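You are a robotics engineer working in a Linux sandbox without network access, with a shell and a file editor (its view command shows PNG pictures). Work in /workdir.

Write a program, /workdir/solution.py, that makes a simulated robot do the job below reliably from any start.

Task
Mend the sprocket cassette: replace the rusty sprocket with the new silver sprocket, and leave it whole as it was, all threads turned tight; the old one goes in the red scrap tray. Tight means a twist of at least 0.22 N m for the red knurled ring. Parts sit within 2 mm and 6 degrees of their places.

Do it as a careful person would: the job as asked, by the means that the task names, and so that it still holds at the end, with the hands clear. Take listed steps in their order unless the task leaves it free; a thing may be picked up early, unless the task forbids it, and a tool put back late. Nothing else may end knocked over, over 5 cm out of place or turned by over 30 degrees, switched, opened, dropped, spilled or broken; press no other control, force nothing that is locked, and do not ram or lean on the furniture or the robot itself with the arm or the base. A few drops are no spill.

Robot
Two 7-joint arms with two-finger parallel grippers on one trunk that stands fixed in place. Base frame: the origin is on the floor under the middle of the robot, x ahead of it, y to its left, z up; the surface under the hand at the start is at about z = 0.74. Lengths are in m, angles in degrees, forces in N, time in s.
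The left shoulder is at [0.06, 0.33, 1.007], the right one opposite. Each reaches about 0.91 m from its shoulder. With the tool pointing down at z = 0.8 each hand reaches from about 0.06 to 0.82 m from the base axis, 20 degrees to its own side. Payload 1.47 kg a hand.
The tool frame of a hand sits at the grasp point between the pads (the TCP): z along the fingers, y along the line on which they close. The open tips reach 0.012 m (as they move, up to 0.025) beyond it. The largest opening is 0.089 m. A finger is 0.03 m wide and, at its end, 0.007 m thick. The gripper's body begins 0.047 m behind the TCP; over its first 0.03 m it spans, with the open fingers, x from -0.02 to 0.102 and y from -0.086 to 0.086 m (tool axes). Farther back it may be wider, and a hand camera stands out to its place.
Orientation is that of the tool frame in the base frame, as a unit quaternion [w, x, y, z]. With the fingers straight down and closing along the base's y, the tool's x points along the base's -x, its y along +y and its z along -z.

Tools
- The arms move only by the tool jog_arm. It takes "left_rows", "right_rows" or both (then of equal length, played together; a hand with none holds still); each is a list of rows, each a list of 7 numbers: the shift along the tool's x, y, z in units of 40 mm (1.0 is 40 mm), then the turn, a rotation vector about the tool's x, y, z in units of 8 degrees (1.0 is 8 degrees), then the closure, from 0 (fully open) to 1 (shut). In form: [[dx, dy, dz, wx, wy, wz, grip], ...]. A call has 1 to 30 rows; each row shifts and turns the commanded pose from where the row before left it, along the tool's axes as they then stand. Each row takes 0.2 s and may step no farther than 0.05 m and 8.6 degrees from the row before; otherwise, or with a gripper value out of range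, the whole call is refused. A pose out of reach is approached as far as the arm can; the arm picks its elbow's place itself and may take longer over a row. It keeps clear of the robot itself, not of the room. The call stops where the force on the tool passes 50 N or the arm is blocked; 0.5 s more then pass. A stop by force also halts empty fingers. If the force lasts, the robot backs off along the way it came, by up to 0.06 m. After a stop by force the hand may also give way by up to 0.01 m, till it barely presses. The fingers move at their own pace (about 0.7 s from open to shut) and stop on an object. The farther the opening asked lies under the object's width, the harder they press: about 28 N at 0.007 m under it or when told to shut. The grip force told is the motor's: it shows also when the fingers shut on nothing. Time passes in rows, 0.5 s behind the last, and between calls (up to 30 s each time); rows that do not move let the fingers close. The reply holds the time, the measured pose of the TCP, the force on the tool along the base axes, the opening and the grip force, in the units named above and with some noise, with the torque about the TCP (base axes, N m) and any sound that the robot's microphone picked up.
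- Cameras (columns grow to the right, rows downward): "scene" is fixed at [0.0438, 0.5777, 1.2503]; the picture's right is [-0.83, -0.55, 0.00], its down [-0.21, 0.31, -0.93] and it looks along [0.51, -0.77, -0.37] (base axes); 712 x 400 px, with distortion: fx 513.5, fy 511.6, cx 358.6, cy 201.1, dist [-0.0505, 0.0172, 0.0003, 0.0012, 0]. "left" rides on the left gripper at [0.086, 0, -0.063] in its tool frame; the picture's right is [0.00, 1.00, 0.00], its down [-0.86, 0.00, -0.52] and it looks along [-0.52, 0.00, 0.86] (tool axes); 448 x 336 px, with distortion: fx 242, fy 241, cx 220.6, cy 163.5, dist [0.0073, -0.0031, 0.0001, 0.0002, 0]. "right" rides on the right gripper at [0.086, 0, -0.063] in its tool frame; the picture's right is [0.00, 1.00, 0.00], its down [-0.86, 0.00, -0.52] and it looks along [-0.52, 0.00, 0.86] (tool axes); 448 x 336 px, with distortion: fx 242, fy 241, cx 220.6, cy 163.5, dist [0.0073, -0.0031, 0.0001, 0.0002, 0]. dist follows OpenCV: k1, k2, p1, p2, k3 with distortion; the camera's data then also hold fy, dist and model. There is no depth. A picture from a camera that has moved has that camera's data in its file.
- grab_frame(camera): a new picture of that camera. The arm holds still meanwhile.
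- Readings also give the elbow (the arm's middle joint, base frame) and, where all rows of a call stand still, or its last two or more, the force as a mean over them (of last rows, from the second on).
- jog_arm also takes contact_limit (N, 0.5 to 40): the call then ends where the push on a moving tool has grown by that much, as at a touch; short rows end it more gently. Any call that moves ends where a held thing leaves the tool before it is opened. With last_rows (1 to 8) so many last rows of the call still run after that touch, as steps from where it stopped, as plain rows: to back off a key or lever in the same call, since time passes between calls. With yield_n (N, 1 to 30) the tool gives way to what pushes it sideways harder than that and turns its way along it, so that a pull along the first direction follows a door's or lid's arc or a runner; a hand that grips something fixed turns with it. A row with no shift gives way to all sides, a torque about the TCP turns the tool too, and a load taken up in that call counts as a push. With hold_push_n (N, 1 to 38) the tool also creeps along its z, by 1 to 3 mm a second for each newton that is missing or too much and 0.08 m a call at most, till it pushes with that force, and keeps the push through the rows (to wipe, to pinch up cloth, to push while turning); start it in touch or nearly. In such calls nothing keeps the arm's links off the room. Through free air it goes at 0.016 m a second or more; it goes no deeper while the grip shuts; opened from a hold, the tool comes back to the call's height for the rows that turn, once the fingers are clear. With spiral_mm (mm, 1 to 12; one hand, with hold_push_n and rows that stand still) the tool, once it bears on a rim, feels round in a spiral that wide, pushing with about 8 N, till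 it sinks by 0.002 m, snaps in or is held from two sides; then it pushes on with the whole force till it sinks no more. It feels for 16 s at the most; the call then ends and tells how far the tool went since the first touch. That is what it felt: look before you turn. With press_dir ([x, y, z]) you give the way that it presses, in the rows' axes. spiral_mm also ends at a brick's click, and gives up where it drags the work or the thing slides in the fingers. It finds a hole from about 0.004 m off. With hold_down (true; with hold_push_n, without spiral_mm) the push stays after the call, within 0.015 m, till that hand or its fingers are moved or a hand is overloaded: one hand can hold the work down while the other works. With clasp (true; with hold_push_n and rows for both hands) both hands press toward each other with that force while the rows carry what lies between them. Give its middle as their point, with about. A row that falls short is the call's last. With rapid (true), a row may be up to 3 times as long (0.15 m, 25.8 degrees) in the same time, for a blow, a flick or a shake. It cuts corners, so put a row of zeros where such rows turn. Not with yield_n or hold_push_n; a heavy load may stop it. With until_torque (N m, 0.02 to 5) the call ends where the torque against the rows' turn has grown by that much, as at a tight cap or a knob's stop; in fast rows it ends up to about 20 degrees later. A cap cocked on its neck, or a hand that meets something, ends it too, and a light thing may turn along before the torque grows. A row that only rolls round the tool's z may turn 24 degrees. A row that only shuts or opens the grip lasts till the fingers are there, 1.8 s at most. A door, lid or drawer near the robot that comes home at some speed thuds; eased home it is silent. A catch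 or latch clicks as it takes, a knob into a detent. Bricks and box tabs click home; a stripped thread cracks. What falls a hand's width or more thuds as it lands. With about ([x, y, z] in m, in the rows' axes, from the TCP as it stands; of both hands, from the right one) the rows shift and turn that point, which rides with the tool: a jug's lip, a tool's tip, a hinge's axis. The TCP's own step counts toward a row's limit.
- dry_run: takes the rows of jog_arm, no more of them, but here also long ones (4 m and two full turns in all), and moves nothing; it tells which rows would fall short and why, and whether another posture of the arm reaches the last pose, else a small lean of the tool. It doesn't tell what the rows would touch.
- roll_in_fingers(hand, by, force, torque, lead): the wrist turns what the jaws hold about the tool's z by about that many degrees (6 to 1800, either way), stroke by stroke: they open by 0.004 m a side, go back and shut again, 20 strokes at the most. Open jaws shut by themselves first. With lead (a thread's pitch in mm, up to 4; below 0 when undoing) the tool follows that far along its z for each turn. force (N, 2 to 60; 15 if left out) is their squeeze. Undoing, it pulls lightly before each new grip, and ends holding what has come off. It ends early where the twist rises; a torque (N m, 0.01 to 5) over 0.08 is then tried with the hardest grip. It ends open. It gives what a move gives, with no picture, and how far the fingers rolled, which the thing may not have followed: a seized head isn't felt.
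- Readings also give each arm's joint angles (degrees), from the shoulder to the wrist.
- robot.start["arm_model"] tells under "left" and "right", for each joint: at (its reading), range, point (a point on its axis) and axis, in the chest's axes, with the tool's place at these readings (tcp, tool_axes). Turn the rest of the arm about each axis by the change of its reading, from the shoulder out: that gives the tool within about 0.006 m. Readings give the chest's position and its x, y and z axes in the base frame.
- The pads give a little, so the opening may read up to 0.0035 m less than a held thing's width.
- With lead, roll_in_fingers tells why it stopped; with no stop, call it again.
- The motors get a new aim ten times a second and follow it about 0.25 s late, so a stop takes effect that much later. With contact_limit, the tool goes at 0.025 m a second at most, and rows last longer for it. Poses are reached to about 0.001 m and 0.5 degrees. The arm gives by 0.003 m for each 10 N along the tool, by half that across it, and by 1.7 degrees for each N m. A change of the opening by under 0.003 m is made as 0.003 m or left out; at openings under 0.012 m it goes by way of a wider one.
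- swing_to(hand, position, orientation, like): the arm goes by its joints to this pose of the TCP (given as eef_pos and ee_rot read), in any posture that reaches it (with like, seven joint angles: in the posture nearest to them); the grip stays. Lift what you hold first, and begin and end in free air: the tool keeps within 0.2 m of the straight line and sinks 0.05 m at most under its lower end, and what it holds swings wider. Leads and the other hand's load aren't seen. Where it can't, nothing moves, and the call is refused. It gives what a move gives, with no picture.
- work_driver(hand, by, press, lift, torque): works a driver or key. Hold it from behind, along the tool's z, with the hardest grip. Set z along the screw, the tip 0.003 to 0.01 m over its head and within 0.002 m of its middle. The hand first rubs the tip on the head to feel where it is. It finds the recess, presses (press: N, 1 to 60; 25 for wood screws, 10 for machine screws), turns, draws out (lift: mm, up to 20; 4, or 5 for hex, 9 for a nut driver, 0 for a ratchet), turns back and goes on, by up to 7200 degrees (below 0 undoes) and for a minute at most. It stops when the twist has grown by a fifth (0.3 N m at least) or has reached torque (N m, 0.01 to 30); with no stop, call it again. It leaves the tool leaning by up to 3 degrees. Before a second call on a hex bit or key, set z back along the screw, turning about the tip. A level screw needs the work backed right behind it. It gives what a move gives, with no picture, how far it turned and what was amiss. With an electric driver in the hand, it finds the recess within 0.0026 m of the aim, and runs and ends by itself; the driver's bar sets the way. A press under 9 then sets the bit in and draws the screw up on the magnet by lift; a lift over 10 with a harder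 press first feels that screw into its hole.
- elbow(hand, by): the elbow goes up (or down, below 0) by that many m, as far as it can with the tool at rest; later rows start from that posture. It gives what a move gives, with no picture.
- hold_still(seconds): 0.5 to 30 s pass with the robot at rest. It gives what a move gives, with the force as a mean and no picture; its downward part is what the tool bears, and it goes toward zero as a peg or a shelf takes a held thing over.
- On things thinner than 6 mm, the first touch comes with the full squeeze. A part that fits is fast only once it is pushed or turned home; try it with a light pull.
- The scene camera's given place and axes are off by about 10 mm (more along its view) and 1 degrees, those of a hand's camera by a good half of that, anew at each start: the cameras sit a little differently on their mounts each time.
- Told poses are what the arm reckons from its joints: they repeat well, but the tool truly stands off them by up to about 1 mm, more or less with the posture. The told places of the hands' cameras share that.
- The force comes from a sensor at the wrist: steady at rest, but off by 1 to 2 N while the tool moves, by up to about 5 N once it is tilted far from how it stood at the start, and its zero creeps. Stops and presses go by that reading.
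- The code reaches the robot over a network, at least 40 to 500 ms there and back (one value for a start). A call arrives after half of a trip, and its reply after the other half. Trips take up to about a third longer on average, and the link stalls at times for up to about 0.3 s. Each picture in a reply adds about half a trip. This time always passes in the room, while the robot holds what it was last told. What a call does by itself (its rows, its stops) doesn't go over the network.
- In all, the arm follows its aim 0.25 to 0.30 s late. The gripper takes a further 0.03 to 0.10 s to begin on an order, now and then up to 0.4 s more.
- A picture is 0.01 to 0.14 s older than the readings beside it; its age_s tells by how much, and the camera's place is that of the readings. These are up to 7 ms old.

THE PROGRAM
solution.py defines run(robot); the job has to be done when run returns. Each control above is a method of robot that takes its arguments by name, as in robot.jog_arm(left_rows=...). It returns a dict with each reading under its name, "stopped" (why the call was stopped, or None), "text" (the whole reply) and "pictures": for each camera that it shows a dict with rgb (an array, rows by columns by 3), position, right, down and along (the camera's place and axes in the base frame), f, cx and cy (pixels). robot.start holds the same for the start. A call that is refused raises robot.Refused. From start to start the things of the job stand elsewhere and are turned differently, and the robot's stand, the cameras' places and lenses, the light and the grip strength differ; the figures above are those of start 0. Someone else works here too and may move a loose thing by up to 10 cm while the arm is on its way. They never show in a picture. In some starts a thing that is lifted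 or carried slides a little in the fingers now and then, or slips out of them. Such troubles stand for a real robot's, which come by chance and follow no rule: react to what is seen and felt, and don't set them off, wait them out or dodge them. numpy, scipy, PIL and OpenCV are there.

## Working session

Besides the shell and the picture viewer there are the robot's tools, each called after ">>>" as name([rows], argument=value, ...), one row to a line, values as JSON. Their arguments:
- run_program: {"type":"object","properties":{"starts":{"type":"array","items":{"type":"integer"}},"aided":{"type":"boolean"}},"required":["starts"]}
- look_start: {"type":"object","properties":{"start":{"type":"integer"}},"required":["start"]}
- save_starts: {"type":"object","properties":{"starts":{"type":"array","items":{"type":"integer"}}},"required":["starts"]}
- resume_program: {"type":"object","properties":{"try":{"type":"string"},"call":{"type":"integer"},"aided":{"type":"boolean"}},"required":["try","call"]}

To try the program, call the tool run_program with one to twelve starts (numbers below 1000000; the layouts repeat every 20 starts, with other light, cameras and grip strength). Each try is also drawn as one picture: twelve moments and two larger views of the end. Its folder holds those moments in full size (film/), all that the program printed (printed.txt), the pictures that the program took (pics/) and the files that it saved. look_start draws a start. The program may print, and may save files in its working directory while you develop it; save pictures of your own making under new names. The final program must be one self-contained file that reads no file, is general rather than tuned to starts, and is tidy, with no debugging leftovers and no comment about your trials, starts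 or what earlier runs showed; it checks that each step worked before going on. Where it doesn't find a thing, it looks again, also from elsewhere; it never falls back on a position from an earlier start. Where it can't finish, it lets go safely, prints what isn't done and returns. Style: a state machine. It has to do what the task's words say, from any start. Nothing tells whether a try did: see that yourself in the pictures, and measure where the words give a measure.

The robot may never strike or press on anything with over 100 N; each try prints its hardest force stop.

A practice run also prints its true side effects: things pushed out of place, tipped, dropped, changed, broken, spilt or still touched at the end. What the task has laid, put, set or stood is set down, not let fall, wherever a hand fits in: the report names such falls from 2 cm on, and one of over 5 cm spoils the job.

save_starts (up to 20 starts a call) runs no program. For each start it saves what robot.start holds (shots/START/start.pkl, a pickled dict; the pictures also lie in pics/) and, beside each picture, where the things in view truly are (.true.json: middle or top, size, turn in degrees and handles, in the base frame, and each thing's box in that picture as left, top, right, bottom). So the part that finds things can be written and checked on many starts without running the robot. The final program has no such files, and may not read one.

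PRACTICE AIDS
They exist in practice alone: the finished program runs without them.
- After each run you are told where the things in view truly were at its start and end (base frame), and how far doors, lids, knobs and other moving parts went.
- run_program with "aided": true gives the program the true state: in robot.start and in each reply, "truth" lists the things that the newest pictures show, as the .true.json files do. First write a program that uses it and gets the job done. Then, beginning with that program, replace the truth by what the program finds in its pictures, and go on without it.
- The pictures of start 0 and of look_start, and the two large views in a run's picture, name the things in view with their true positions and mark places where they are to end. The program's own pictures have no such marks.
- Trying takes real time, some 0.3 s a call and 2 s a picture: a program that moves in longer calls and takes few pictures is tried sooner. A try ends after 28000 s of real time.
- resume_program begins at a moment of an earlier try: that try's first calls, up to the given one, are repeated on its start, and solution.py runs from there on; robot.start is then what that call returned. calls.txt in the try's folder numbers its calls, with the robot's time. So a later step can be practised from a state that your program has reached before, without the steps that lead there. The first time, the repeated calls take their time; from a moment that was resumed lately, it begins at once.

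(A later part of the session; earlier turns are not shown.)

```bash
cd /workdir && cat dev/p2b_parts.py dev/p3_find.py
```

```text
# ---------------------------------------------------------------- the parts

class Part:
    """A flat round part. `seat` is the height of its top in the cassette, `bite` how deep it is gripped."""

    def __init__(self, name, radius, seat, height, bite, touch_gap, outline):
        self.name, self.radius, self.seat, self.height = name, radius, seat, height
        self.bite, self.touch_gap, self.outline = bite, touch_gap, outline
        self.width = 2 * radius - 0.0004
        self.seen = None            # where it was last seen lying loose
        self.oriented = False       # whether that sighting tells its whole turn
        self.home_yaw = None        # how it was turned in the cassette

    def find(self, view, around, within, heights, guess=None, z_spread=2.0, tilt_spread=3.0):
        """The best sighting near `around` with its top at one of the heights, or None."""
        guesses = [guess] if guess else []
        grid = Grid(around, within + self.radius + 0.01, 0.001)
        for z in heights:
            score, yaw = self.match(view, grid, z)
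            score[grid.distance(around) > within] = 0
            for _ in range(3):
                best = peak(score)
                if score[best] < 0.2:
                    break
                guesses.append(Sighting(at(grid.place(best), z), turn_z(yaw[best])))
                score[grid.distance(grid.place(best)) < 0.004] = 0
        found = None
        for guess in guesses:
            seen = fit_outline([view], self.outline, guess, z_spread, tilt_spread)
            if seen.quality > (found.quality if found else 0.35) and self.coloured(view, seen):
                found = seen
                if found.quality > 0.7:
                    break
        return found

    def coloured(self, view, seen):
        face, _ = view.sample(view.project(self.outline.face @ seen.axes.T + seen.place)[None])
        return colour_name(np.median(face[0], axis=0)) == self.colour


def colour_name(rgb):
    r, g, b = rgb / (rgb.sum() + 30)
    if r - b < 0.085:
        return "grey"
    return "red" if r - g > 0.21 else "gold" if g - b > r - g + 0.03 else "brown"


class Ring(Part):
    colour = "red"

    def __init__(self):
        outline = Outline(circle(0.0199, count=120), circle(0.016), wall=0.0075)
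        super().__init__("red ring", 0.0199, 0.0, 0.0124, 0.008, 0.026, outline)

    def match(self, view, grid, z):
        """For each cell: how much the red round it has the ring's shape, and a turn of no meaning."""
        rgb, seen = view.plan(grid, z - 0.003)
        red = redness(rgb) * seen
        score = grid.mean(red, 0.013, 0.0195) - grid.mean(red, 0.0215, 0.028) - 0.2 * grid.mean(red, 0.0, 0.008)
        return score, np.zeros_like(score)

    def orient(self, view, seen, expected=None):
        return seen

    def grip_yaw(self, own_yaw, near):
        return near


class Sprocket(Part):
    def __init__(self, name, colour, teeth, radius, seat, tooth=NEW_TOOTH):
        super().__init__(name, radius, seat, 0.005, 0.004, 0.042, toothed(teeth, radius, tooth))
        self.colour, self.teeth = colour, teeth

    def match(self, view, grid, z):
        """For each cell: how much the band round it looks like the teeth, and how they are turned."""
        rgb, seen = view.plan(grid, z - 0.0007)
        seen = seen.astype(np.float32)
        rgb = tones(rgb, 7.0 if self.colour == "brown" else 1.5) * seen[..., None]
        r, angle = grid.polar(self.radius)
        inner, outer = self.radius - 0.0048, self.radius - 0.0008
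        band = (r >= inner) & (r <= outer)
        wave = band * np.exp(1j * self.teeth * angle) / band.sum()

        def ripple(image):
            return correlate(image, wave.real) + 1j * correlate(image, wave.imag)

        share = grid.mean(seen, inner, outer)
        cover = np.maximum(share, 0.01)[..., None]
        mean = grid.mean(rgb, inner, outer) / cover
        spread = np.sum(grid.mean(rgb * rgb, inner, outer) / cover - mean * mean, -1)
        solid = (self.radius - 0.0078, self.radius - 0.0058)
        own = grid.mean(rgb, *solid) / np.maximum(grid.mean(seen, *solid), 0.01)[..., None] - mean
        own /= np.linalg.norm(own, axis=-1, keepdims=True) + 1e-3
        swing = np.sum((ripple(rgb) - mean * ripple(seen)[..., None]) / cover * own, -1)
        score = math.sqrt(2) * np.abs(swing) / np.sqrt(np.maximum(spread, 0) + 30) * ramp(share, 0.3, 0.7)
        return score, (np.degrees(np.angle(swing)) + 180) / self.teeth

    def orient(self, view, seen, expected=None):
        """Turn the sighting on by whole teeth till its x axis runs through a notch of the bore.

        The teeth tell the turn finely but only up to their pitch; the notches tell which tooth it is.
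        """
        def colours(*radii):
            points = np.stack([circle(r, count=360) for r in radii])
            return view.sample(view.project(points @ seen.axes.T + seen.place))[0]

        hollow = np.linalg.norm(colours(0.0168, 0.0172, 0.0176) - colours(0.0192), axis=2).mean(0)
        usual = cv2.GaussianBlur(np.tile(hollow, 3)[None], (0, 0), 25)[0, 360:720]
        notches = np.mean((hollow - usual) / (usual + 8) * np.exp(1j * SPLINES * np.radians(np.arange(360))))
        turns = np.arange(self.teeth) * 360 / self.teeth
        cost = (wrap(turns - np.degrees(np.angle(notches)) / SPLINES, 360 / SPLINES) * abs(notches) / 0.2) ** 2
        if expected is not None:
            cost += np.minimum((wrap(seen.yaw + turns - expected) / 5) ** 2, 4)
        log("   notch", self.name, abs(notches), wrap(turns[np.argmin(cost)] - np.degrees(np.angle(notches)) / SPLINES, 40), "yaw", wrap(seen.yaw + turns[np.argmin(cost)]), "expected", expected)  #DBG
        return Sighting(seen.place, seen.axes @ turn_z(turns[np.argmin(cost)]), seen.quality)

    def grip_yaw(self, own_yaw, near):
        """The hand's yaw close to `near` at which the pads lie flat on the rim, so that it cannot tip."""
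        return near + wrap(own_yaw - near, 360 / FLATS)


def calibrate(views, stack, guess):
    """Find how the camera truly sits on the hand, from views of parts that lie on one upright axis.

    `stack` lists (part, height of its top). Returns the mount, the axis' place and each part's turn.
    """
    spread = np.array([0.6, 0.6, 0.6, 5, 5, 7, 50, 50] + [20] * len(stack))
    first, z = stack[0]
    grid, marks = Grid(guess, 0.065, 0.0005), {}
    for view in views:
        view.set_mount(np.zeros(6))
        score = np.where(grid.distance(guess) < 0.03, first.match(view, grid, z)[0], 0)
        if score.max() > 0.3:
            marks[view] = view.project(at(grid.place(peak(score)), z))
    if len(marks) < 4:
        raise Trouble(f"the {first.name} is not in enough pictures")

    def axis(x):
        for view in marks:
            view.set_mount(x[:6])
        return guess[:2] + x[6:8] / 1000

    def rough(x):
        middle = at(axis(x), z)
        return np.concatenate([(view.project(middle) - mark) / 1.5 for view, mark in marks.items()] + [x / spread])

    x = least_squares(rough, np.zeros(len(spread)), loss="soft_l1").x
    grid, yaws = Grid(axis(x), 0.06, 0.001), []
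    middle = peak(-grid.distance(axis(x)))
    for part, height in stack:
        teeth = getattr(part, "teeth", 1)
        matches = [part.match(view, grid, height) for view in marks]
        yaws.append(np.degrees(np.angle(sum(score[middle] * np.exp(1j * teeth * np.radians(yaw[middle]))
                                            for score, yaw in matches))) / teeth)

    def poses(x):
        place = axis(x)
        return [(at(place, height), turn_z(yaw)) for (_, height), yaw in zip(stack, yaws + x[8:])]

    def fine(x):
        return np.concatenate([e.cost(*pose) for row, pose in zip(edges, poses(x)) for e in row] + [x / spread])

    for reach in (3.5, 3.0, 2.5, 2.0, 1.5):
        edges = [[Edges(view, part.outline, *pose, reach) for view in marks]
                 for (part, _), pose in zip(stack, poses(x))]
        x = least_squares(fine, x, method="lm").x
    log("   calibrated", x, [[e.agreement(*pose) for e in row] for row, pose in zip(edges, poses(x))])  #DBG
    if np.median([e.agreement(*poses(x)[-1]) for e in edges[-1]]) < 0.35:
        raise Trouble(f"the pictures of the {first.name} do not agree")
    return x[:6], axis(x), yaws + x[8:]


# ---------------------------------------------------------------- the table and the tray

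def bare_table(view, grid, z, wood=None):
    """Which cells show nothing but the table's wood, which are in sight at all, and the wood's tone."""
    rgb, seen = view.plan(grid, z)
    rgb = cv2.GaussianBlur(rgb, (0, 0), 0.004 / grid.cell) + 4
    r, g, b = np.moveaxis(np.log(np.maximum(rgb, 1)), -1, 0)
    tone = np.stack([r - g, r - 2 * g + b, (r + g + b) / 3], -1)
    brown = seen & (r - g > 0.12) & (r - g < 0.45) & (g - b > 0.12)
    if wood is None:
        wood = np.median(tone[brown], axis=0) if brown.any() else np.zeros(3)
    off = tone - wood
    return seen & (np.abs(off[..., :2]).max(-1) < 0.055) & (np.abs(off[..., 2]) < 0.5), seen, wood


def find_tray(view, around, table):
    """The largest red patch: its middle, the way of its long side, and whether it is the whole tray."""
    grid = Grid(around, 0.35, 0.002)
    red = np.ones(grid.x.shape, bool)
    for z in (table + 0.003, table + TRAY_RIM):
        rgb, seen = view.plan(grid, z)
        red &= seen & (redness(rgb) > 0.4)
    red = cv2.morphologyEx(red.astype(np.uint8), cv2.MORPH_OPEN, np.ones((5, 5), np.uint8))
    patches = cv2.findContours(red, cv2.RETR_EXTERNAL, cv2.CHAIN_APPROX_NONE)[0]
    patch = max(patches, key=cv2.contourArea, default=None)
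    if patch is None or cv2.contourArea(patch) * grid.cell ** 2 < 0.3 * TRAY_SIZE[0] * TRAY_SIZE[1]:
        return None
    cells = patch[:, 0, ::-1].astype(np.float32)
    middle, size, angle = cv2.minAreaRect(cells)
    whole = np.abs(np.sort(size)[::-1] * grid.cell - TRAY_SIZE).max() < 0.012
    place = grid.place((0, 0)) + np.array(middle) * grid.cell
    return place, angle + (90 if size[1] > size[0] else 0), whole
```

```bash
cd /workdir && cat dev/p4_arm.py; cat dev/dbg.py; cat dev/t7.py; cat /tmp/t.py
```

```text
# ---------------------------------------------------------------- an arm

DOWN = np.diag([-1.0, 1.0, -1.0])
UPRIGHT = np.zeros(2)
STILL = np.zeros(6)


def tool_axes(yaw, lean=UPRIGHT):
    """The tool pointing down. At yaw 0 it closes along y, with its camera toward the robot."""
    return turn_about([lean[0], lean[1], 0.0]) @ turn_z(yaw) @ DOWN


def yaw_and_lean(axes, near):
    """The reverse of `tool_axes`, with the yaw within half a turn of `near`."""
    hinge = np.cross([0.0, 0.0, -1.0], axes[:, 2])
    sine = np.linalg.norm(hinge)
    lean = hinge / max(sine, 1e-12) * math.degrees(math.atan2(sine, -axes[2, 2]))
    level = turn_about(lean).T @ axes @ DOWN
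    return near + wrap(math.degrees(math.atan2(level[1, 0], level[0, 0])) - near), lean[:2]


def fingertips(gap):
    """How far the fingertips reach past the TCP: the fingers swing on 55 mm links."""
    return math.sqrt(0.055 ** 2 - (gap / 2 - 0.009) ** 2) - 0.03


class Arm:
    def __init__(self, robot, side):
        self.robot, self.side = robot, side
        self.sign = 1 if side == "left" else -1
        self.shoulder = np.array([0.06, 0.33 * self.sign, 1.007])
        self.opening = WIDE_OPEN
        self.mount = np.zeros(6)    # the camera's error
        self.calibrated = False
        self.wood = None            # the table's tone in this camera
        self.load = None            # the held part
        self.grasp = None           # its pose in the tool frame
        self.read(robot.start)
        self.aim, self.aim_axes = self.place, self.axes     # the commanded pose

    def read(self, reply):
        def reading(name):
            return np.array(reply[f"{self.side}_{name}"], float)

        self.place = reading("eef_pos")
        self.axes = Rotation.from_quat(np.roll(reading("ee_rot"), -1)).as_matrix()
        self.roll = self.sign * reading("joint angles")[6]
        self.yaw = yaw_and_lean(self.axes, self.bearing(self.place) + 180 * self.sign + self.roll)[0]
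        self.gap, self.squeeze = float(reading("finger_gap")), float(reading("finger_force"))
        self.torque = reading("torque")
        self.force = reading("ft_force")  #DBG

    # What it can reach

    def bearing(self, place):
        return math.degrees(math.atan2(place[1] - self.shoulder[1], place[0] - self.shoulder[0]))

    def ceiling(self, place):
        """The highest that the TCP gets over a place, pointing down."""
        out = apart(place, self.shoulder) - 0.076
        return self.shoulder[2] - 0.247 + math.sqrt(max(WRIST_REACH ** 2 - out ** 2, 0.0))

    def nearest(self, place):
        """The place, drawn toward the shoulder till it is in reach."""
        place = np.array(place, float)
        back = at(self.shoulder - place, 0.0) / apart(self.shoulder, place)
        while self.ceiling(place) < place[2]:
            place += 0.001 * back
        return place

    def yaw_range(self, place):
        middle = self.yaw - self.roll + self.bearing(place) - self.bearing(self.place)
        return middle - WRIST_ROLL, middle + WRIST_ROLL

    # Moves

    def jog(self, steps, **limits):
        """Play steps of shift (m) and turn (degrees) in the tool's axes. Tells whether it was stopped."""
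        closure = min(1.0, max(0.0, 1 - self.opening / WIDE_OPEN))
        for first in range(0, len(steps), 30):
            batch = np.array(steps[first:first + 30], float)
            rows = [[*row, closure] for row in (batch / [0.04, 0.04, 0.04, 8, 8, 8]).tolist()]
            reply = self.robot.jog_arm(**{f"{self.side}_rows": rows}, **limits)
            self.read(reply)
            for step in batch:
                self.aim, self.aim_axes = self.aim + self.aim_axes @ step[:3], self.aim_axes @ turn_about(step[3:])
            log_call(self, reply, len(rows), limits)  #DBG
            astray = np.linalg.norm(self.aim - self.place) > 0.002 or np.abs(self.aim_axes - self.axes).max() > 0.03
            if reply["stopped"] or astray:
                self.aim, self.aim_axes = self.place, self.axes
            if self.load and not self.holds(self.load):
                raise Lost(f"the {self.load.name} slipped out of the fingers")
            if reply["stopped"]:
                return True
        return False

    def steps(self, place, yaw=None, lean=UPRIGHT, stride=0.04):
        """Steps along a straight line, which dips where it would leave the arm's reach."""
        from_yaw, from_lean = yaw_and_lean(self.aim_axes, self.yaw)
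        turn, tip = 0.0 if yaw is None else yaw - from_yaw, lean - from_lean
        count = max(1, math.ceil((abs(turn) + np.linalg.norm(tip)) / 8.2))
        while True:
            shares = np.linspace(0, 1, count + 1)
            points = self.aim + shares[:, None] * (place - self.aim)
            points[1:, 2] = [min(point[2], self.ceiling(point) + 0.002) for point in points[1:]]
            if np.linalg.norm(np.diff(points, axis=0), axis=1).max() <= stride or count > 150:
                break
            count += 1
        axes = [tool_axes(from_yaw + s * turn, from_lean + s * tip) for s in shares]
        return [np.r_[a.T @ (q - p), Rotation.from_matrix(a.T @ b).as_rotvec(degrees=True)]
                for p, q, a, b in zip(points, points[1:], axes, axes[1:])]

    def move(self, place, yaw=None, lean=UPRIGHT, stride=0.04):
        stopped = self.jog(self.steps(place, yaw, lean, stride) + [STILL])
        if stopped or apart(self.place, place) > 0.006 or yaw is not None and abs(self.yaw - yaw) > 5:
            raise Trouble(f"the {self.side} arm did not get where it was sent")

    def rise(self, z):
        if min(z, self.ceiling(self.place)) > self.place[2] + 0.0015:
            self.move(at(self.aim, z))

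    def feel(self, distance, limit=4.0):
        """Go along the fingers till something is met. Tells whether something was."""
        count = math.ceil(abs(distance) / 0.002)
        return self.jog([[0, 0, distance / count, 0, 0, 0]] * count, contact_limit=limit)

    def press(self, **search):
        """Push lightly along the fingers, then give way to whatever pushes them sideways."""
        if not self.jog([STILL], hold_push_n=8, **search):
            self.feel(0.002, limit=1.0)

    def twist(self, angle, lift=0.0, stride=23.0, **limits):
        count = max(1, math.ceil(abs(angle) / stride))
        return self.jog([[0, 0, -lift / count, 0, 0, -angle / count]] * count, **limits)

    def mean_twist(self, readings):
        """The torque about the upright, which chatters, as a mean."""
        total = 0.0
        for _ in range(readings):
            self.read(self.robot.hold_still(seconds=0.5))
            total += self.torque[2]
        return total / readings

    # The fingers

    def open(self, gap=WIDE_OPEN):
        self.load = None
        if gap != self.opening:
            self.opening = gap
            self.jog([STILL])

    def holds(self, part):
        return abs(self.gap - part.width) < 0.004 and self.squeeze > 8

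    def grip(self, part, seen):
        self.open(part.width - 0.012)
        if not self.holds(part):
            self.open(part.width + 0.012)
            raise Trouble(f"the fingers did not get hold of the {part.name}")
        self.load, self.grasp = part, seen.within(self.place, self.axes)

    def held(self):
        """Where the held part is."""
        return self.grasp.carried(self.place, self.axes)

    def touch(self, part, place, yaw=None, slack=0.004):
        """Feel the height of a part's top, expected at `place`, with the fingertips."""
        start = place + [0, 0, slack + fingertips(part.touch_gap) + 0.002]
        self.rise(start[2])
        self.open(part.touch_gap)
        self.move(start, yaw, stride=0.02)
        self.feel(2 * slack + 0.005)
        top = self.place[2] - fingertips(self.gap)
        log("   touch", part.name, "found-expected", (top - place[2]) * 1000)  #DBG
        self.rise(self.place[2] + 0.002)
        return top

    def take(self, part, seen):
        """From just over a part, put the fingers round it and grip it."""
        self.open(part.width + 0.012)
        place = seen.place + [0, 0, fingertips(part.width) - part.bite]
        self.jog(self.steps(place, stride=0.002), contact_limit=5.0)
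        if self.place[2] > place[2] + 0.0015:
            raise Trouble(f"the fingers do not get round the {part.name}")
        self.grip(part, seen)

    # The camera

    def look(self, past_load=False):
        reply = self.robot.grab_frame(camera=self.side)
        log_truth(reply)  #DBG
        return self.view(reply["pictures"][self.side], past_load)

    def view(self, picture, past_load=False):
        view = View(picture, self.mount)
        tip = fingertips(self.gap) + 0.0005
        for side in (-1, 1):
            finger = [(x, side * (self.gap / 2 + y), z) for x in (-0.016, 0.016)
                      for y, z in ((-0.0004, tip), (0.009, tip), (-0.0004, -0.03), (0.04, -0.03))]
            view.hide(np.array(finger) @ self.axes.T + self.place, 1 if self.calibrated else 4)
        if past_load and self.load:
            body = np.vstack([circle(self.load.radius + 0.006, z) for z in (0.002, -self.load.height - 0.004)])
            view.hide(body + self.held().place)
        return view

    def inspect_load(self):
        """Measure how the held part sits in the fingers. Tells whether it could be seen."""
        part, expected, view = self.load, self.held(), self.look()
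        seen = part.find(view, expected.place, 0.012, [expected.place[2]], expected, 1.5, 6.0)
        if seen is None:
            log("   in hand", part.name, "NOT SEEN")  #DBG
            return False
        log("   raw z", (seen.place[2] - expected.place[2]) * 1000)  #DBG
        doubt = np.clip(0.8 * (seen.place[2] - expected.place[2]), -0.0008, 0.0008)
        seen = part.orient(view, seen, expected.yaw).at_height(seen.place[2] - doubt, view.eye)
        self.grasp = seen.within(self.place, self.axes)
        log("   in hand", part.name, "offset", self.grasp.place * 1000, "moved", (seen.place - expected.place) * 1000, wrap(seen.yaw - expected.yaw), "tilt", seen.axes[:2, 2] * 57.3, "q", seen.quality, "at", seen.place)  #DBG
        return True

import pickle, base64
TRUTH = {}
CLOCK = [0.0]
CALLS = [0]
RESUME = None
def _fmt(x):
    if isinstance(x, (float, np.floating)): return f"{x:.4f}".rstrip("0") if abs(x) < 1 else f"{x:.2f}"
    if isinstance(x, (list, tuple, np.ndarray)): return "[" + " ".join(_fmt(y) for y in x) + "]"
    return str(x)
def _write(*a):
    with open("log.txt", "a") as f: f.write(f"{CLOCK[0]:6.1f} " + " ".join(_fmt(x) for x in a) + "\n")
def log(*a): _write(*a)
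def log_call(arm, reply, n, limits):
    skip = ('left_eef','left_ee_','right_eef','right_ee_','chest','left_elbow','right_elbow','time_s','left_ft','right_ft','left_torque','right_torque','left_finger','right_finger','left_joint a','right_joint a','left_mean','right_mean')
    t = [l for l in reply['text'].split('\n') if not l.startswith(skip) and 'joints allow' not in l and 'changed by as much' not in l]
    _write("      .", arm.side[0], f"#{CALLS[0]}", n, arm.place * 1000, arm.yaw, "off", ((arm.place - arm.aim) * 1000).round(1), "J", np.round(reply[arm.side + "_joint angles"]).astype(int), "F", arm.force, "T", arm.torque, "gap", arm.gap * 1000, arm.squeeze, "STOP" if reply["stopped"] else "", " | ".join(t)[:300])
    if any(w in reply['text'] for w in ('thud', 'crack', 'sound', 'left the')): _write("HEARD", " | ".join(t)[:300])
def log_truth(reply):
    out = []
    for x in reply.get("truth") or []:
        if not any(w in x["name"] for w in ("sprocket", "knurled", "red scrap")): continue
        old = TRUTH.get(x["name"]); TRUTH[x["name"]] = x
        if "centre" in x and (old is None or any(old.get(k) != x.get(k) for k in ("centre", "yaw", "tilt"))):
            out.append(f"{x['name']} {x['centre']} y{x.get('yaw')} t{x.get('tilt')}")
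    _write("      PIC", CALLS[0], "; ".join(out))
_print = print
def print(*a):
    _write("PRINT", *a); _print(f"{CLOCK[0]:.0f}s", *a)
_PARTS = ("ring", "black", "gold", "rusty", "silver")
def _pack(job, x):
    if isinstance(x, Part): return ("@part", next(n for n in _PARTS if getattr(job, n) is x))
    if isinstance(x, Arm): return ("@arm", job.arms.index(x))
    if isinstance(x, Sighting): return ("@seen", x.place, x.axes, x.quality)
    if isinstance(x, Grid): return ("@grid", x.x, x.y, x.cell)
    if isinstance(x, list): return [_pack(job, y) for y in x]
    return x
def _unpack(job, x):
    if isinstance(x, list): return [_unpack(job, y) for y in x]
    if isinstance(x, tuple) and isinstance(x[0], str):
        if x[0] == "@part": return getattr(job, x[1])
        if x[0] == "@arm": return job.arms[x[1]]
        if x[0] == "@seen": return Sighting(*x[1:])
        if x[0] == "@grid":
            g = Grid((0, 0), 0.01, 0.01); g.x, g.y, g.cell = x[1:]; return g
    return x
def _owners(job):
    yield "job", job, [k for k in vars(job) if k not in _PARTS + ("robot", "arms", "largest", "visits", "goal")]
    for n in _PARTS: yield n, getattr(job, n), [k for k in vars(getattr(job, n)) if k in ("seen", "oriented", "home_yaw", "flipped")]
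    for a in job.arms: yield a.side, a, ["opening", "mount", "calibrated", "wood", "load", "grasp", "aim", "aim_axes"]
def log_state(job, state):
    if state.__name__ == "choose": return
    log("STATE", state.__name__, job.part.name if job.part else "", f"#{CALLS[0]}")
    data = {n: {k: _pack(job, getattr(o, k)) for k in keys} for n, o, keys in _owners(job)}
    data["calls"], data["state"] = CALLS[0], state.__name__
    pickle.dump(data, open(f"state_{CALLS[0]}.pkl", "wb"))
class _Counting:
    def __init__(self, robot): self._robot = robot
    def __getattr__(self, name):
        f = getattr(self._robot, name)
        if name in ("start", "Refused"): return f
        def call(**k):
            CALLS[0] += 1
            r = f(**k); CLOCK[0] = r.get("time_s", CLOCK[0]); return r
        return call
def make_job(robot):
    job = Repair(_Counting(robot)); job.first = "choose"
    if RESUME:
        import zlib
        data = pickle.loads(zlib.decompress(base64.b64decode(RESUME))); CALLS[0] = data["calls"]
        for n, o, _ in _owners(job):
            for k, v in data[n].items(): setattr(o, k, _unpack(job, v))
        job.first = data["state"]
    return job
def run(robot):
    job = make_job(robot)
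    if job.first == "note_loss": job.note_loss()
    job.run()
exec(open('/workdir/solution.py').read()); exec(open('/workdir/dev/off.py').read())
import re
def log(*a): _print(*[_fmt(x) for x in a])
def views_of(run):
    fs=[f for f in sorted(glob.glob(f'runs/{run}/pics/*.png')) if '000_' not in f][1:7]; out=[]
    side='left' if 'left' in fs[0] else 'right'
    for f in fs:
        p=loadpic(f); a=Arm.__new__(Arm); a.place,a.axes=toolpose(p); a.gap=0.0889; a.mount=np.zeros(6); a.calibrated=False; a.load=None
        out.append(a.view(p))
    return out
ring=Ring(); big=Sprocket("largest sprocket", "grey", 24, 0.0502, -0.0373)
exec(open('dev/t7.py').read())
ims=[]
for run,true in (('014_start10',(.63,-.02)),('014_start4',(.48,.08)),('014_start7',(.58,-.02))):
    vs=views_of(run); guess=np.array(true)+[.003,.002]
    try: m,ax,yaws=calibrate(vs,[(ring,.8946),(big,.8573)],guess); log(run,(ax-true)*1000,yaws)
    except Trouble as t: log(t)
    for v in vs:
        im=v.rgb.copy().astype(np.uint8)
        for o,z in ((ring.outline,.8946),(big.outline,.8573)):
            for p in v.project(o.rim+at(true,z)): im[int(p[1])%336,int(p[0])%448]=(0,255,0)
        c=v.project(at(true,.87)).astype(int); x0,y0=np.clip(c[0]-120,0,208),np.clip(c[1]-110,0,116)
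        ims.append(im[y0:y0+220,x0:x0+240])
save(ims,6)
```

```bash
cd /workdir && cat dev/p5_job.py
```

```text
# ---------------------------------------------------------------- the job

class Repair:
    """A state machine: each state does one step, checks it and returns the next state."""

    def __init__(self, robot):
        self.robot = robot
        self.arms = [Arm(robot, "left"), Arm(robot, "right")]
        self.main = self.arm = None     # the arm that works at the hub; the arm now at work
        self.ring = Ring()
        self.black = Sprocket("black sprocket", "grey", 12, 0.0261, -0.008)
        self.gold = Sprocket("gold sprocket", "gold", 13, 0.0282, -0.013)
        self.rusty = Sprocket("rusty sprocket", "brown", 14, 0.0300, -0.018, WORN_TOOTH)
        self.silver = Sprocket("silver sprocket", "grey", 14, 0.0302, -0.018)
        self.largest = Sprocket("largest sprocket", "grey", 24, 0.0502, -0.0373)
        self.stack = [self.rusty, self.gold, self.black, self.ring]
        self.goal = [self.silver, self.gold, self.black, self.ring]
        self.part = None                # the part that the present step is about
        self.fallen = None              # a part that has slipped out of the fingers
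        self.hub, self.top = None, TABLE_Z - TABLE
        self.clues = []                 # (teeth, turn) of the sprockets as they sat on the hub
        self.tray = None                # its middle and the way of its long side
        self.floor, self.bare = None, None
        self.scrapped = self.threaded = self.tight = False
        self.visits = Counter()

    def run(self):
        state = self.choose
        while state:
            log_state(self, state)  #DBG
            try:
                state = state()
            except Lost as trouble:
                print(trouble)
                state = self.note_loss
            except (Trouble, self.robot.Refused) as trouble:
                print(trouble)
                state = self.choose
            if state not in (None, self.choose, self.give_up):
                self.visits[state.__name__, self.part] += 1
                if self.visits[state.__name__, self.part] > 8:
                    state = self.give_up

    def attempt(self, state):
        """How often this state has been entered before, for the present part."""
        return self.visits[state.__name__, self.part] - 1

    def choose(self):
        """Decide from what is where on the next step."""
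        if self.hub is None:
            return self.find_cassette
        if not self.main.calibrated:
            return self.measure_cassette
        if self.tray is None:
            return self.survey
        wanted = self.goal[len(self.stack)] if self.scrapped and len(self.stack) < len(self.goal) else None
        if self.arm.load:
            self.part = self.arm.load
            if self.part is self.rusty and self.reaches(self.arm, self.tray[0]):
                return self.scrap
            return self.fit if self.part is wanted and self.arm is self.main else self.lay_down
        if self.fallen:
            self.part = self.fallen
            return self.fetch
        if self.rusty in self.stack:
            self.part = self.stack[-1]
            return self.unscrew if self.part is self.ring else self.pull
        if wanted or not self.scrapped:
            self.part = wanted or self.rusty
            return self.fetch
        self.part = self.ring
        return self.screw_down if not self.threaded else self.tighten if not self.tight else self.finish

    # ------------------------------------------------------------ getting about

    @property
    def table(self):
        return self.top + TABLE

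    @property
    def high(self):
        return self.top + OVER_AXLE

    def reaches(self, arm, place):
        return arm.ceiling(place) > self.table + 0.13

    def other(self, arm):
        return self.arms[arm is self.arms[0]]

    def use(self, arm):
        """Let this arm work, with the other out of the way."""
        if arm is not self.arm:
            self.stow(self.other(arm))
            self.arm = arm
        return arm

    def stow(self, arm):
        arm.rise(self.high)
        arm.move(np.array([0.30, 0.40 * arm.sign, 1.12]), 40 * arm.sign)

    def travel(self, place, yaw):
        """Go up over the axle's height, across, and down."""
        arm = self.arm
        if apart(arm.place, place) > 0.02 or abs(arm.yaw - yaw) > 12:
            arm.rise(self.high)
            arm.move(at(place, max(place[2], self.high)), yaw, stride=0.03)
        if abs(arm.place[2] - place[2]) > 0.003 or apart(arm.place, place) > 0.003 or abs(arm.yaw - yaw) > 2:
            arm.move(place, yaw, stride=0.03)

    def in_range(self, place, yaw):
        return float(np.clip(yaw, *self.arm.yaw_range(place)))

    def clearance(self, place, yaw):
        """The room between the cassette and the hand that works down at the table."""
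        x, y, _ = tool_axes(yaw).T @ at(self.hub - place[:2], 0.0)
        wrist = math.hypot(x, y) - 0.05
        fingers = math.hypot(max(abs(x) - 0.025, 0), max(abs(y) - 0.088, 0))
        camera = math.hypot(max(-x, x - 0.125, 0), max(abs(y) - 0.035, 0))
        return min(wrist, fingers, camera) - self.largest.radius

    def best_yaw(self, place, dislike=lambda yaw: 0):
        """A yaw for work at the table: clear of the cassette, with the camera on the robot's side."""
        low, high = self.arm.yaw_range(place)

        def cost(yaw):
            return (1000 * max(0, 0.035 - self.clearance(place, yaw)) + 0.03 * abs(wrap(yaw))
                    + max(0, abs(wrap(yaw)) - 95) + 0.01 * abs(yaw - self.arm.yaw) + dislike(yaw))

        return min(np.arange(low - 10, high + 10, 2.0), key=cost)

    def lookouts(self, first=None):
        """Views of the table from high up, each from another place."""
        places = [] if first is None else [(min(first[0] - 0.06, self.hub[0] - 0.1), first[1])]
        places += [(self.hub[0] - back, self.hub[1] + aside) for back in (0.15, 0.27) for aside in (0, 0.17, -0.17)]
        for x, y in places:
            place = self.arm.nearest((max(x, 0.28), y, self.table + 0.28))
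            self.travel(place, self.in_range(place, 0.0))
            yield self.arm.look(past_load=True)

    # ------------------------------------------------------------ finding things

    def first_views(self):
        """What the hands' cameras show at the start; after a failure, new pictures from elsewhere."""
        attempt = self.attempt(self.find_cassette)
        for arm in self.arms:
            if attempt:
                place = (0.25 + 0.08 * (attempt % 3), (0.05 + 0.1 * (attempt % 2)) * arm.sign, self.table + 0.34)
                self.use(arm).move(np.array(place), 20 * arm.sign)
                yield arm.look()
            else:
                yield arm.view(self.robot.start["pictures"][arm.side])

    def find_cassette(self):
        """Look for the red ring over a toothed cone, then make sure of it from above."""
        grid, score = Grid((0.55, 0.0), 0.45, 0.0015), 0
        for view in self.first_views():
            red = cv2.dilate(np.maximum(self.ring.match(view, grid, self.top)[0], 0), np.ones((7, 7)))
            teeth = self.largest.match(view, grid, self.top + self.largest.seat)[0]
            score = score + cv2.dilate(red * (teeth + 0.1), np.ones((11, 11)))
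        for _ in range(3):
            guess = grid.place(peak(score))
            score[grid.distance(guess) < 0.05] = 0
            arm = self.use(min(self.arms, key=lambda a: apart(a.shoulder, guess)))
            place = arm.nearest(at(guess - [0.03, 0], self.table + 0.31))
            arm.move(place, self.in_range(place, 0.0))
            view = arm.look()
            ring = self.ring.find(view, guess, 0.04, [self.top], z_spread=8.0)
            if ring and self.largest.find(view, ring.place, 0.015, [ring.place[2] + self.largest.seat], z_spread=8.0):
                log("   guess", guess, "ring", ring.place, ring.quality)  #DBG
                self.hub, self.main = ring.place[:2], arm
                return self.choose
        raise Trouble("the cassette is not in sight")

    def measure_cassette(self):
        """Look at the cassette from all round, to place both it and the camera, and feel its height."""
        arm, views = self.use(self.main), []
        arm.open()
        low, high = arm.yaw_range(self.hub)
        yaws = np.linspace(low, high, 4)[::arm.sign]
        for back, z, yaw in [(0.05, 0.09, yaws[0])] + [(0, 0.04, yaw) for yaw in yaws] + [(0.05, 0.065, yaws[3])]:
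            if abs(yaw - arm.yaw) > 45:
                arm.twist(yaw - arm.yaw)
            arm.move(arm.nearest(at(self.hub - [back, 0], self.top + z)), yaw)
            views.append(arm.look())

        def stack():
            return [(part, self.top + part.seat) for part in (self.ring, self.largest)]

        _, self.hub, _ = calibrate(views, stack(), self.hub)
        self.travel(at(self.hub, self.high), yaws[3])
        top = arm.touch(self.ring, at(self.hub, self.top), slack=0.008)
        arm.rise(self.high)
        if abs(top - self.top) > 0.0075:
            raise Trouble("the ring is not at the height at which it was seen")
        self.top = top
        arm.mount, self.hub, turns = calibrate(views, stack(), self.hub)
        arm.calibrated = True
        self.clues.append((self.largest.teeth, turns[1]))
        log("   hub", self.hub * 1000, "top", self.top * 1000, "phase", turns[1])  #DBG
        return self.choose

    def survey(self):
        """Before anything is taken apart: find the tray, the new sprocket and room to lay things down."""
        self.arm.open()
        tray = None
        for view in self.lookouts():
            self.map_table(view)
            found = find_tray(view, self.hub, self.table)
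            if found and (found[2] or not tray):
                tray = found[:2]
            self.silver.seen = self.silver.seen or self.find_loose(self.silver, view, self.hub, 0.4)
            if tray and self.silver.seen and len(self.free_spots([self.main])) >= 3:
                self.tray = tray
                log("   tray", tray, "silver", self.silver.seen.place)  #DBG
                return self.choose
        raise Trouble("the scrap tray, the silver sprocket or room on the table is not in sight")

    def find_loose(self, part, view, around, within):
        heights = [self.table + part.height, self.top + BOARD + part.height, self.top + PEG_TOP]
        if part.seen:
            heights = [part.seen.place[2]] + [z for z in heights if abs(z - part.seen.place[2]) > 0.005]
        elif part is self.silver:
            heights.reverse()
        for z in heights:
            seen = part.find(view, around, within, [z])
            if seen and seen.quality > 0.5:
                return seen
        return None

    def map_table(self, view):
        if self.bare is None:
            self.floor = Grid(self.hub - [0.1, 0], 0.4, 0.004)
            self.bare = np.zeros(self.floor.x.shape, bool)
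        bare, _, self.arm.wood = bare_table(view, self.floor, self.table, self.arm.wood)
        self.bare |= bare

    def free_spots(self, arms):
        """Places on bare table, in front of the hub and as near to it as the hand has room for."""
        floor = self.floor
        room = cv2.distanceTransform(self.bare.astype(np.uint8), cv2.DIST_L2, 5) * floor.cell
        usable = (room > 0.05) & (floor.distance(self.hub) > 0.15) & (floor.x > 0.27) & (floor.x < self.hub[0])
        for arm in arms:
            usable &= floor.distance(arm.shoulder) < 0.67
        for part in self.goal + [self.rusty]:
            if part.seen:
                usable &= floor.distance(part.seen.place) > 0.09
        cost, spots = floor.distance(self.hub) + 4 * np.maximum(0.07 - room, 0), []
        while usable.any() and len(spots) < 3:
            spots.append(floor.place(peak(np.where(usable, -cost, -np.inf))))
            usable &= floor.distance(spots[-1]) > 0.09
        return spots

    def hub_yaw(self):
        """The turn of the splines: of those that the largest sprocket allows, the one that fits the rest."""
        teeth, yaw = self.clues[0]
        return max(yaw + np.arange(teeth) * 360 / teeth,
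                   key=lambda turn: sum(math.cos(math.radians(n * (turn - seen))) for n, seen in self.clues))

    def feel_top(self, part, expected=0.0, slack=0.004):
        """How far the top of the stack stands over the seat of this part."""
        arm = self.use(self.main)
        if arm.load:
            arm.open(part.width + 0.012)
        if apart(arm.place, self.hub) > 0.006:
            self.travel(at(self.hub, self.high), self.in_range(self.hub, arm.yaw))
        return arm.touch(part, at(self.hub, self.top + part.seat + expected), slack=slack) - self.top - part.seat

    # ------------------------------------------------------------ the ring

    def regrip_ring(self, yaw):
        """Let go of the ring, turn the wrist back and grip it again, just over the black sprocket."""
        arm, ring = self.main, self.ring
        arm.open(ring.width + 0.011)
        if abs(yaw - arm.yaw) > 20:
            arm.twist(yaw - arm.yaw)
        arm.move(at(self.hub, self.top - 0.005 + fingertips(ring.width)), yaw, stride=0.004)
        arm.grip(ring, Sighting(at(self.hub, self.top + RING_FREE), np.eye(3)))

    def unscrew(self):
        """Undo the ring stroke by stroke till it follows a light pull."""
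        arm, ring = self.main, self.ring
        risen = self.feel_top(ring, RING_FREE / 2, slack=0.006)
        for stroke in range(12):
            self.regrip_ring(arm.yaw_range(self.hub)[0])
            if stroke == 0:
                arm.twist(45, stride=5)
            angle = arm.yaw_range(self.hub)[1] - arm.yaw
            arm.twist(angle, PITCH * angle / 360)
            risen += PITCH * 2 * WRIST_ROLL / 360
            if risen > RING_FREE - 0.001:
                arm.grasp = Sighting(at(self.hub, self.top + RING_FREE), np.eye(3)).within(arm.place, arm.axes)
                if not arm.feel(-0.012, limit=6.0):
                    self.stack.remove(ring)
                    arm.rise(self.high + 0.005)
                    arm.inspect_load()
                    return self.choose
        arm.open(ring.width + 0.012)
        raise Trouble("the ring does not come off")

    def screw_down(self):
        """Turn the ring on till it meets the sprockets. If it jams or does not catch, take it off again."""
        arm, ring = self.main, self.ring
        over, jams = self.feel_top(ring, RING_FREE / 2, slack=0.006), 0
        for stroke in range(14):
            self.regrip_ring(arm.yaw_range(self.hub)[1])
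            angle = arm.yaw_range(self.hub)[0] - arm.yaw
            stopped = arm.twist(angle, PITCH * angle / 360, until_torque=0.15)
            if stopped or stroke == 2:
                over = self.feel_top(ring, over / 2, slack=over / 2 + 0.003)
                self.threaded = stopped and over < 0.0008
                if self.threaded:
                    return self.choose
                jams += stopped
                if jams > 1 or not stopped and over > RING_FREE - 0.0007:
                    break
        print("the ring does not run down its thread")
        return self.unscrew

    def tighten(self):
        """Turn the ring on in small steps till the wrist feels, twice over, well more than the twist asked for."""
        arm, ring = self.main, self.ring
        self.feel_top(ring)
        zero = arm.mean_twist(3)
        self.regrip_ring(sum(arm.yaw_range(self.hub)) / 2 + 60)
        for _ in range(48):
            arm.twist(-2.5)
            if all(arm.mean_twist(readings) - zero > 1.25 * TIGHT for readings in (2, 6)):
                self.tight = True
                break
            log("   twist", arm.yaw, arm.torque[2] - zero)  #DBG
        if self.feel_top(ring) > 0.0008:
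            self.threaded = self.tight = False
        if not self.tight:
            raise Trouble("the ring is not tight yet")
        return self.choose

    # ------------------------------------------------------------ parts off the hub and onto it

    def pull(self):
        """Draw the top sprocket off the hub."""
        arm, part = self.use(self.main), self.part
        yaw = part.grip_yaw(self.hub_yaw(), self.in_range(self.hub, 0.0) + 25 * arm.sign)
        self.travel(at(self.hub, self.high), yaw)
        over = self.feel_top(part)
        if not -0.002 < over < 0.004:
            raise Trouble(f"the {part.name} is not on top of the stack")
        self.lift_off(part, over)
        if arm.inspect_load() and part.home_yaw is None:
            part.home_yaw = arm.held().yaw
            self.clues += [(part.teeth, part.home_yaw), (SPLINES, part.home_yaw)]
            log("   hub yaw", self.hub_yaw())  #DBG
        return self.choose

    def lift_off(self, part, over):
        arm = self.main
        arm.take(part, Sighting(at(self.hub, self.top + part.seat + over), turn_z(self.seat_yaw(part))))
        if arm.feel(part.seat - HUB_RIM - 0.008, limit=15.0):
            arm.open(part.width + 0.012)
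            raise Trouble(f"the {part.name} sticks on the hub")
        self.stack.remove(part)
        arm.rise(self.high)

    def seat_yaw(self, part):
        """The turn that fits the splines and is nearest to how the part sat before."""
        yaw = self.hub_yaw()
        return yaw if part.home_yaw is None else part.home_yaw + wrap(yaw - part.home_yaw, 360 / SPLINES)

    def fitting_yaw(self, nudge=0.0):
        """The hand's yaw at which the held part fits the splines, if the wrist allows just as it sat before."""
        arm, part = self.main, self.main.load
        if part is self.ring:
            return self.in_range(self.hub, arm.yaw)
        low, high = arm.yaw_range(self.hub)
        same = arm.yaw + wrap(self.seat_yaw(part) + nudge - arm.held().yaw)
        skips = sorted(range(-12, 13), key=lambda k: (k % SPLINES != 0, abs(k)))
        return next(yaw for yaw in same + np.array(skips) * 360 / SPLINES if low - 25 <= yaw <= high + 25)

    def fit(self):
        """Lower the held part onto the hub, let go, and feel that it lies where it should."""
        arm, part = self.main, self.part
        rest = RING_FREE if part is self.ring else 0.0

        def short():
            return arm.held().place[2] - (self.top + part.seat + rest)

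        for nudge in (0.0, 0.0, 2.9, -2.9):
            self.travel(at(self.hub, self.high + 0.003), self.fitting_yaw())
            if not arm.inspect_load() or arm.held().tilt > 5:
                print(f"the {part.name} sits askew in the fingers")
                return self.lay_down
            yaw = self.fitting_yaw(nudge)
            clear = part.seat + rest if part is self.ring else HUB_RIM + part.height
            place = at(self.hub, self.top + clear + 0.004) - tool_axes(yaw) @ arm.grasp.place
            arm.move(at(place, arm.aim[2]), yaw)
            arm.move(place, yaw, stride=0.01)
            log("   aim error", (arm.place - place) * 1000, arm.yaw - yaw)  #DBG
            arm.feel(short() + 0.004, limit=3.0)
            log("   lowered", part.name, nudge, "short", short() * 1000)  #DBG
            if short() > 0.001:
                arm.press()
                log("   pressed", short() * 1000)  #DBG
            if short() > 0.0018:
                arm.press(spiral_mm=4)
                log("   spiralled", short() * 1000, (arm.place - place) * 1000)  #DBG
            if short() < 0.003:
                break
            arm.feel(-0.008, limit=15.0)
        else:
            print(f"the {part.name} does not go onto the hub")
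            return self.lay_down
        self.stack.append(part)
        over = self.feel_top(part, rest)
        if abs(over - rest) > 0.0012:
            self.lift_off(part, over)
            raise Trouble(f"the {part.name} does not lie on its seat")
        return self.choose

    # ------------------------------------------------------------ at the table

    def note_loss(self):
        """Open the empty hand. A part that had left the hub has to be looked for."""
        arm = self.arm
        part = arm.load
        arm.open()
        if part not in self.stack:
            self.fallen, part.oriented = part, False
            part.seen = None
        arm.look()  #DBG
        self.robot.grab_frame(camera="scene")  #DBG
        return self.choose

    def search(self, part):
        """Look for a part that is not where it was: on the hub, if it fell, and all over the table."""
        last = self.arm.place if part.seen is None else part.seen.place
        part.seen, part.oriented = None, False
        if part is self.fallen and self.arm is self.main:
            self.travel(at(self.hub, self.high + 0.01), self.in_range(self.hub, 0.0))
            heights = self.top + np.array([part.seat, HUB_RIM + part.height, RING_FREE + 0.008])
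            part.seen = part.find(self.arm.look(), self.hub, 0.025, heights, z_spread=6.0, tilt_spread=10.0)
            log("   on hub", part.seen and (part.seen.place, part.seen.tilt, part.seen.quality))  #DBG
        views = self.lookouts(last)
        while part.seen is None:
            view = next(views, None)
            if view is None:
                raise Trouble(f"the {part.name} is not in sight")
            part.seen = self.find_loose(part, view, self.hub, 0.45)

    def arm_for(self, part):
        """The arm to pick a part up with: the one that can take it to its goal, if that reaches it."""
        arm = self.main if part is not self.rusty or self.reaches(self.main, self.tray[0]) else self.other(self.main)
        for arm in (arm, self.other(arm)):
            if self.reaches(arm, part.seen.place):
                return self.use(arm)
        raise Trouble(f"the {part.name} lies out of reach")

    def fetch(self):
        """Pick a loose part up."""
        part = self.part
        self.arm.open()
        if part.seen is None:
            self.search(part)
        arm = self.arm_for(part)
        arm.open()
        if not arm.calibrated:
            self.measure_camera(part)
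        place = part.seen.place

        def dislike(yaw):
            """The wrist should be able to give a sprocket the turn that it had in the cassette."""
            if arm is not self.main or part in (self.ring, self.rusty) or not part.oriented:
                return 0
            low, high = arm.yaw_range(self.hub)
            yaw += wrap(self.seat_yaw(part) - part.seen.yaw)
            return 8 * all(not low - 10 < yaw + whole < high + 10 for whole in (-360, 0, 360))

        yaw = self.best_yaw(place, dislike)
        self.travel(place + [0, 0, 0.07], yaw)
        view = arm.look()
        seen = self.find_loose(part, view, place, 0.015)
        if seen is None:
            self.search(part)
            return self.choose
        part.seen = seen = part.orient(view, seen, part.seen.yaw if part.oriented else None)
        log("   seen", part.name, seen.place * 1000, seen.yaw, seen.tilt, seen.quality)  #DBG
        if not part.oriented:
            part.oriented = True
            if dislike(yaw):
                return self.choose
        top = arm.touch(part, seen.place, part.grip_yaw(seen.yaw, yaw))
        if abs(top - seen.place[2]) > 0.003:
            arm.rise(top + 0.07)
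            raise Trouble(f"the {part.name} is not where it was seen")
        arm.take(part, Sighting(seen.at_height(top, view.eye).place, turn_z(seen.yaw)))
        part.seen = self.fallen = None
        arm.feel(-0.012, limit=15.0)
        arm.rise(top + 0.06)
        arm.inspect_load()
        return self.choose

    def measure_camera(self, part):
        """Calibrate the helping arm's camera on a loose part."""
        arm, views, place = self.arm, [], part.seen.place
        low, high = arm.yaw_range(place)
        yaws = np.linspace(max(low, -100), min(high, 100), 3)
        arm.rise(self.high)
        for back, z, yaw in [(0.06, 0.2, yaws[0])] + [(0, 0.14, yaw) for yaw in yaws] + [(0.05, 0.16, yaws[2])]:
            arm.move(arm.nearest(place + [-back, 0, z]), yaw)
            views.append(arm.look())
        try:
            arm.mount, axis, _ = calibrate(views, [(part, place[2])], place)
        except Trouble:
            self.search(part)
            raise
        arm.calibrated, part.seen.place = True, at(axis, place[2])

    def put(self, floor):
        """Set the held part down on a surface at that height, draw the hand back and look at it."""
        arm, part = self.arm, self.arm.load
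        above = arm.place[2]
        arm.move(arm.aim - [0, 0, arm.held().place[2] - part.height - floor - 0.018], stride=0.02)
        arm.feel(0.026)
        seen = arm.held()
        log("   put", part.name, "over floor", (seen.place[2] - part.height - floor) * 1000, arm.force)  #DBG
        if abs(seen.place[2] - part.height - floor) > 0.006 + part.radius * math.sin(math.radians(seen.tilt)):
            arm.rise(above)
            raise Trouble(f"the {part.name} does not come down where it should")
        arm.open(part.width + 0.009)
        part.seen, part.oriented = Sighting(at(seen.place, floor + part.height), turn_z(seen.yaw)), True
        arm.move(part.seen.place + [0, 0, 0.07], stride=0.01)
        view = arm.look()
        seen = part.find(view, part.seen.place, 0.015, [part.seen.place[2]], part.seen)
        log("   lies", seen and (seen.place * 1000, seen.yaw, seen.tilt, seen.quality), "expected", part.seen.place * 1000, part.seen.yaw)  #DBG
        return view, seen

    def lay_down(self):
        """Lay the held part on bare table, where the arm that needs it next can reach it."""
        arm, part = self.arm, self.part
        arms = self.arms if part is self.rusty or arm is not self.main else [arm]
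        if not self.free_spots(arms):
            self.bare[:] = False
            for view in self.lookouts():
                self.map_table(view)
                if self.free_spots(arms):
                    break
            else:
                raise Trouble("there is no room on the table")
        spot = self.free_spots(arms)[0]
        self.travel(at(spot, self.table + 0.125), self.best_yaw(spot))
        patch = Grid(spot, 0.045, 0.003)
        bare, seen, _ = bare_table(arm.look(past_load=True), patch, self.table, arm.wood)
        log("   spot", spot, "seen", seen.mean(), "not bare", (seen & ~bare).mean())  #DBG
        if (seen & ~bare & (patch.distance(spot) < 0.045)).mean() > 0.03:
            self.bare[:] = False
            raise Trouble("something lies on the chosen spot")
        self.put(self.table)
        return self.choose

    def scrap(self):
        """Set the rusty sprocket down in the middle of the tray."""
        arm = self.arm
        for height in (0.2, 0.13):
            middle, way = self.tray
            yaw = self.best_yaw(middle, lambda yaw: 6 * math.cos(math.radians(yaw - way)) ** 2)
            self.travel(at(middle, self.table + height), yaw)
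            found = find_tray(arm.look(past_load=True), middle, self.table)
            log("   tray", found)  #DBG
            if found is None:
                found = next(filter(None, (find_tray(v, self.hub, self.table) for v in self.lookouts())), None)
            if found is None:
                raise Trouble("the scrap tray is not in sight")
            if found[2] or apart(found[0], middle) > 0.025 or height > 0.15:
                self.tray = found[:2]
            if apart(self.tray[0], middle) > 0.02 or height > 0.15 and not found[2]:
                raise Trouble("the scrap tray is not where it was")
        arm.move(at(self.tray[0] + arm.place[:2] - arm.held().place[:2], arm.place[2]))
        view, seen = self.put(self.table + TRAY_FLOOR)
        if seen:
            round_it, visible = view.sample(view.project(circle(0.038) + at(seen.place, self.table + TRAY_FLOOR))[None])
            self.scrapped = (redness(round_it)[visible] > 0.4).mean() > 0.8
        if not self.scrapped:
            raise Trouble("the rusty sprocket is not seen in the tray")
        return self.choose

    # ------------------------------------------------------------ the end

    def finish(self):
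        self.stow(self.main)
        print("The cassette is mended and the rusty sprocket lies in the scrap tray.")
        return None

    def give_up(self):
        """Set down what is held, take the hand away and tell what is left to do."""
        arm = self.arm
        for step in (self.lay_down, lambda: self.put(self.table), None):
            try:
                if step is None:
                    arm.open()
                    self.stow(arm)
                elif arm.load and arm.load not in self.stack:
                    self.part = arm.load
                    step()
            except (Trouble, self.robot.Refused) as trouble:
                print(trouble)
        left = ["the rusty sprocket is not in the scrap tray"] * (not self.scrapped)
        left += [f"the {part.name} is not on the hub" for part in self.goal if part not in self.stack]
        left += ["the ring is not tightened"] * (not self.tight)
        print("Not done: " + "; ".join(left or ["the hand is not clear"]) + ".")
        return None


def run(robot):
    Repair(robot).run()
```

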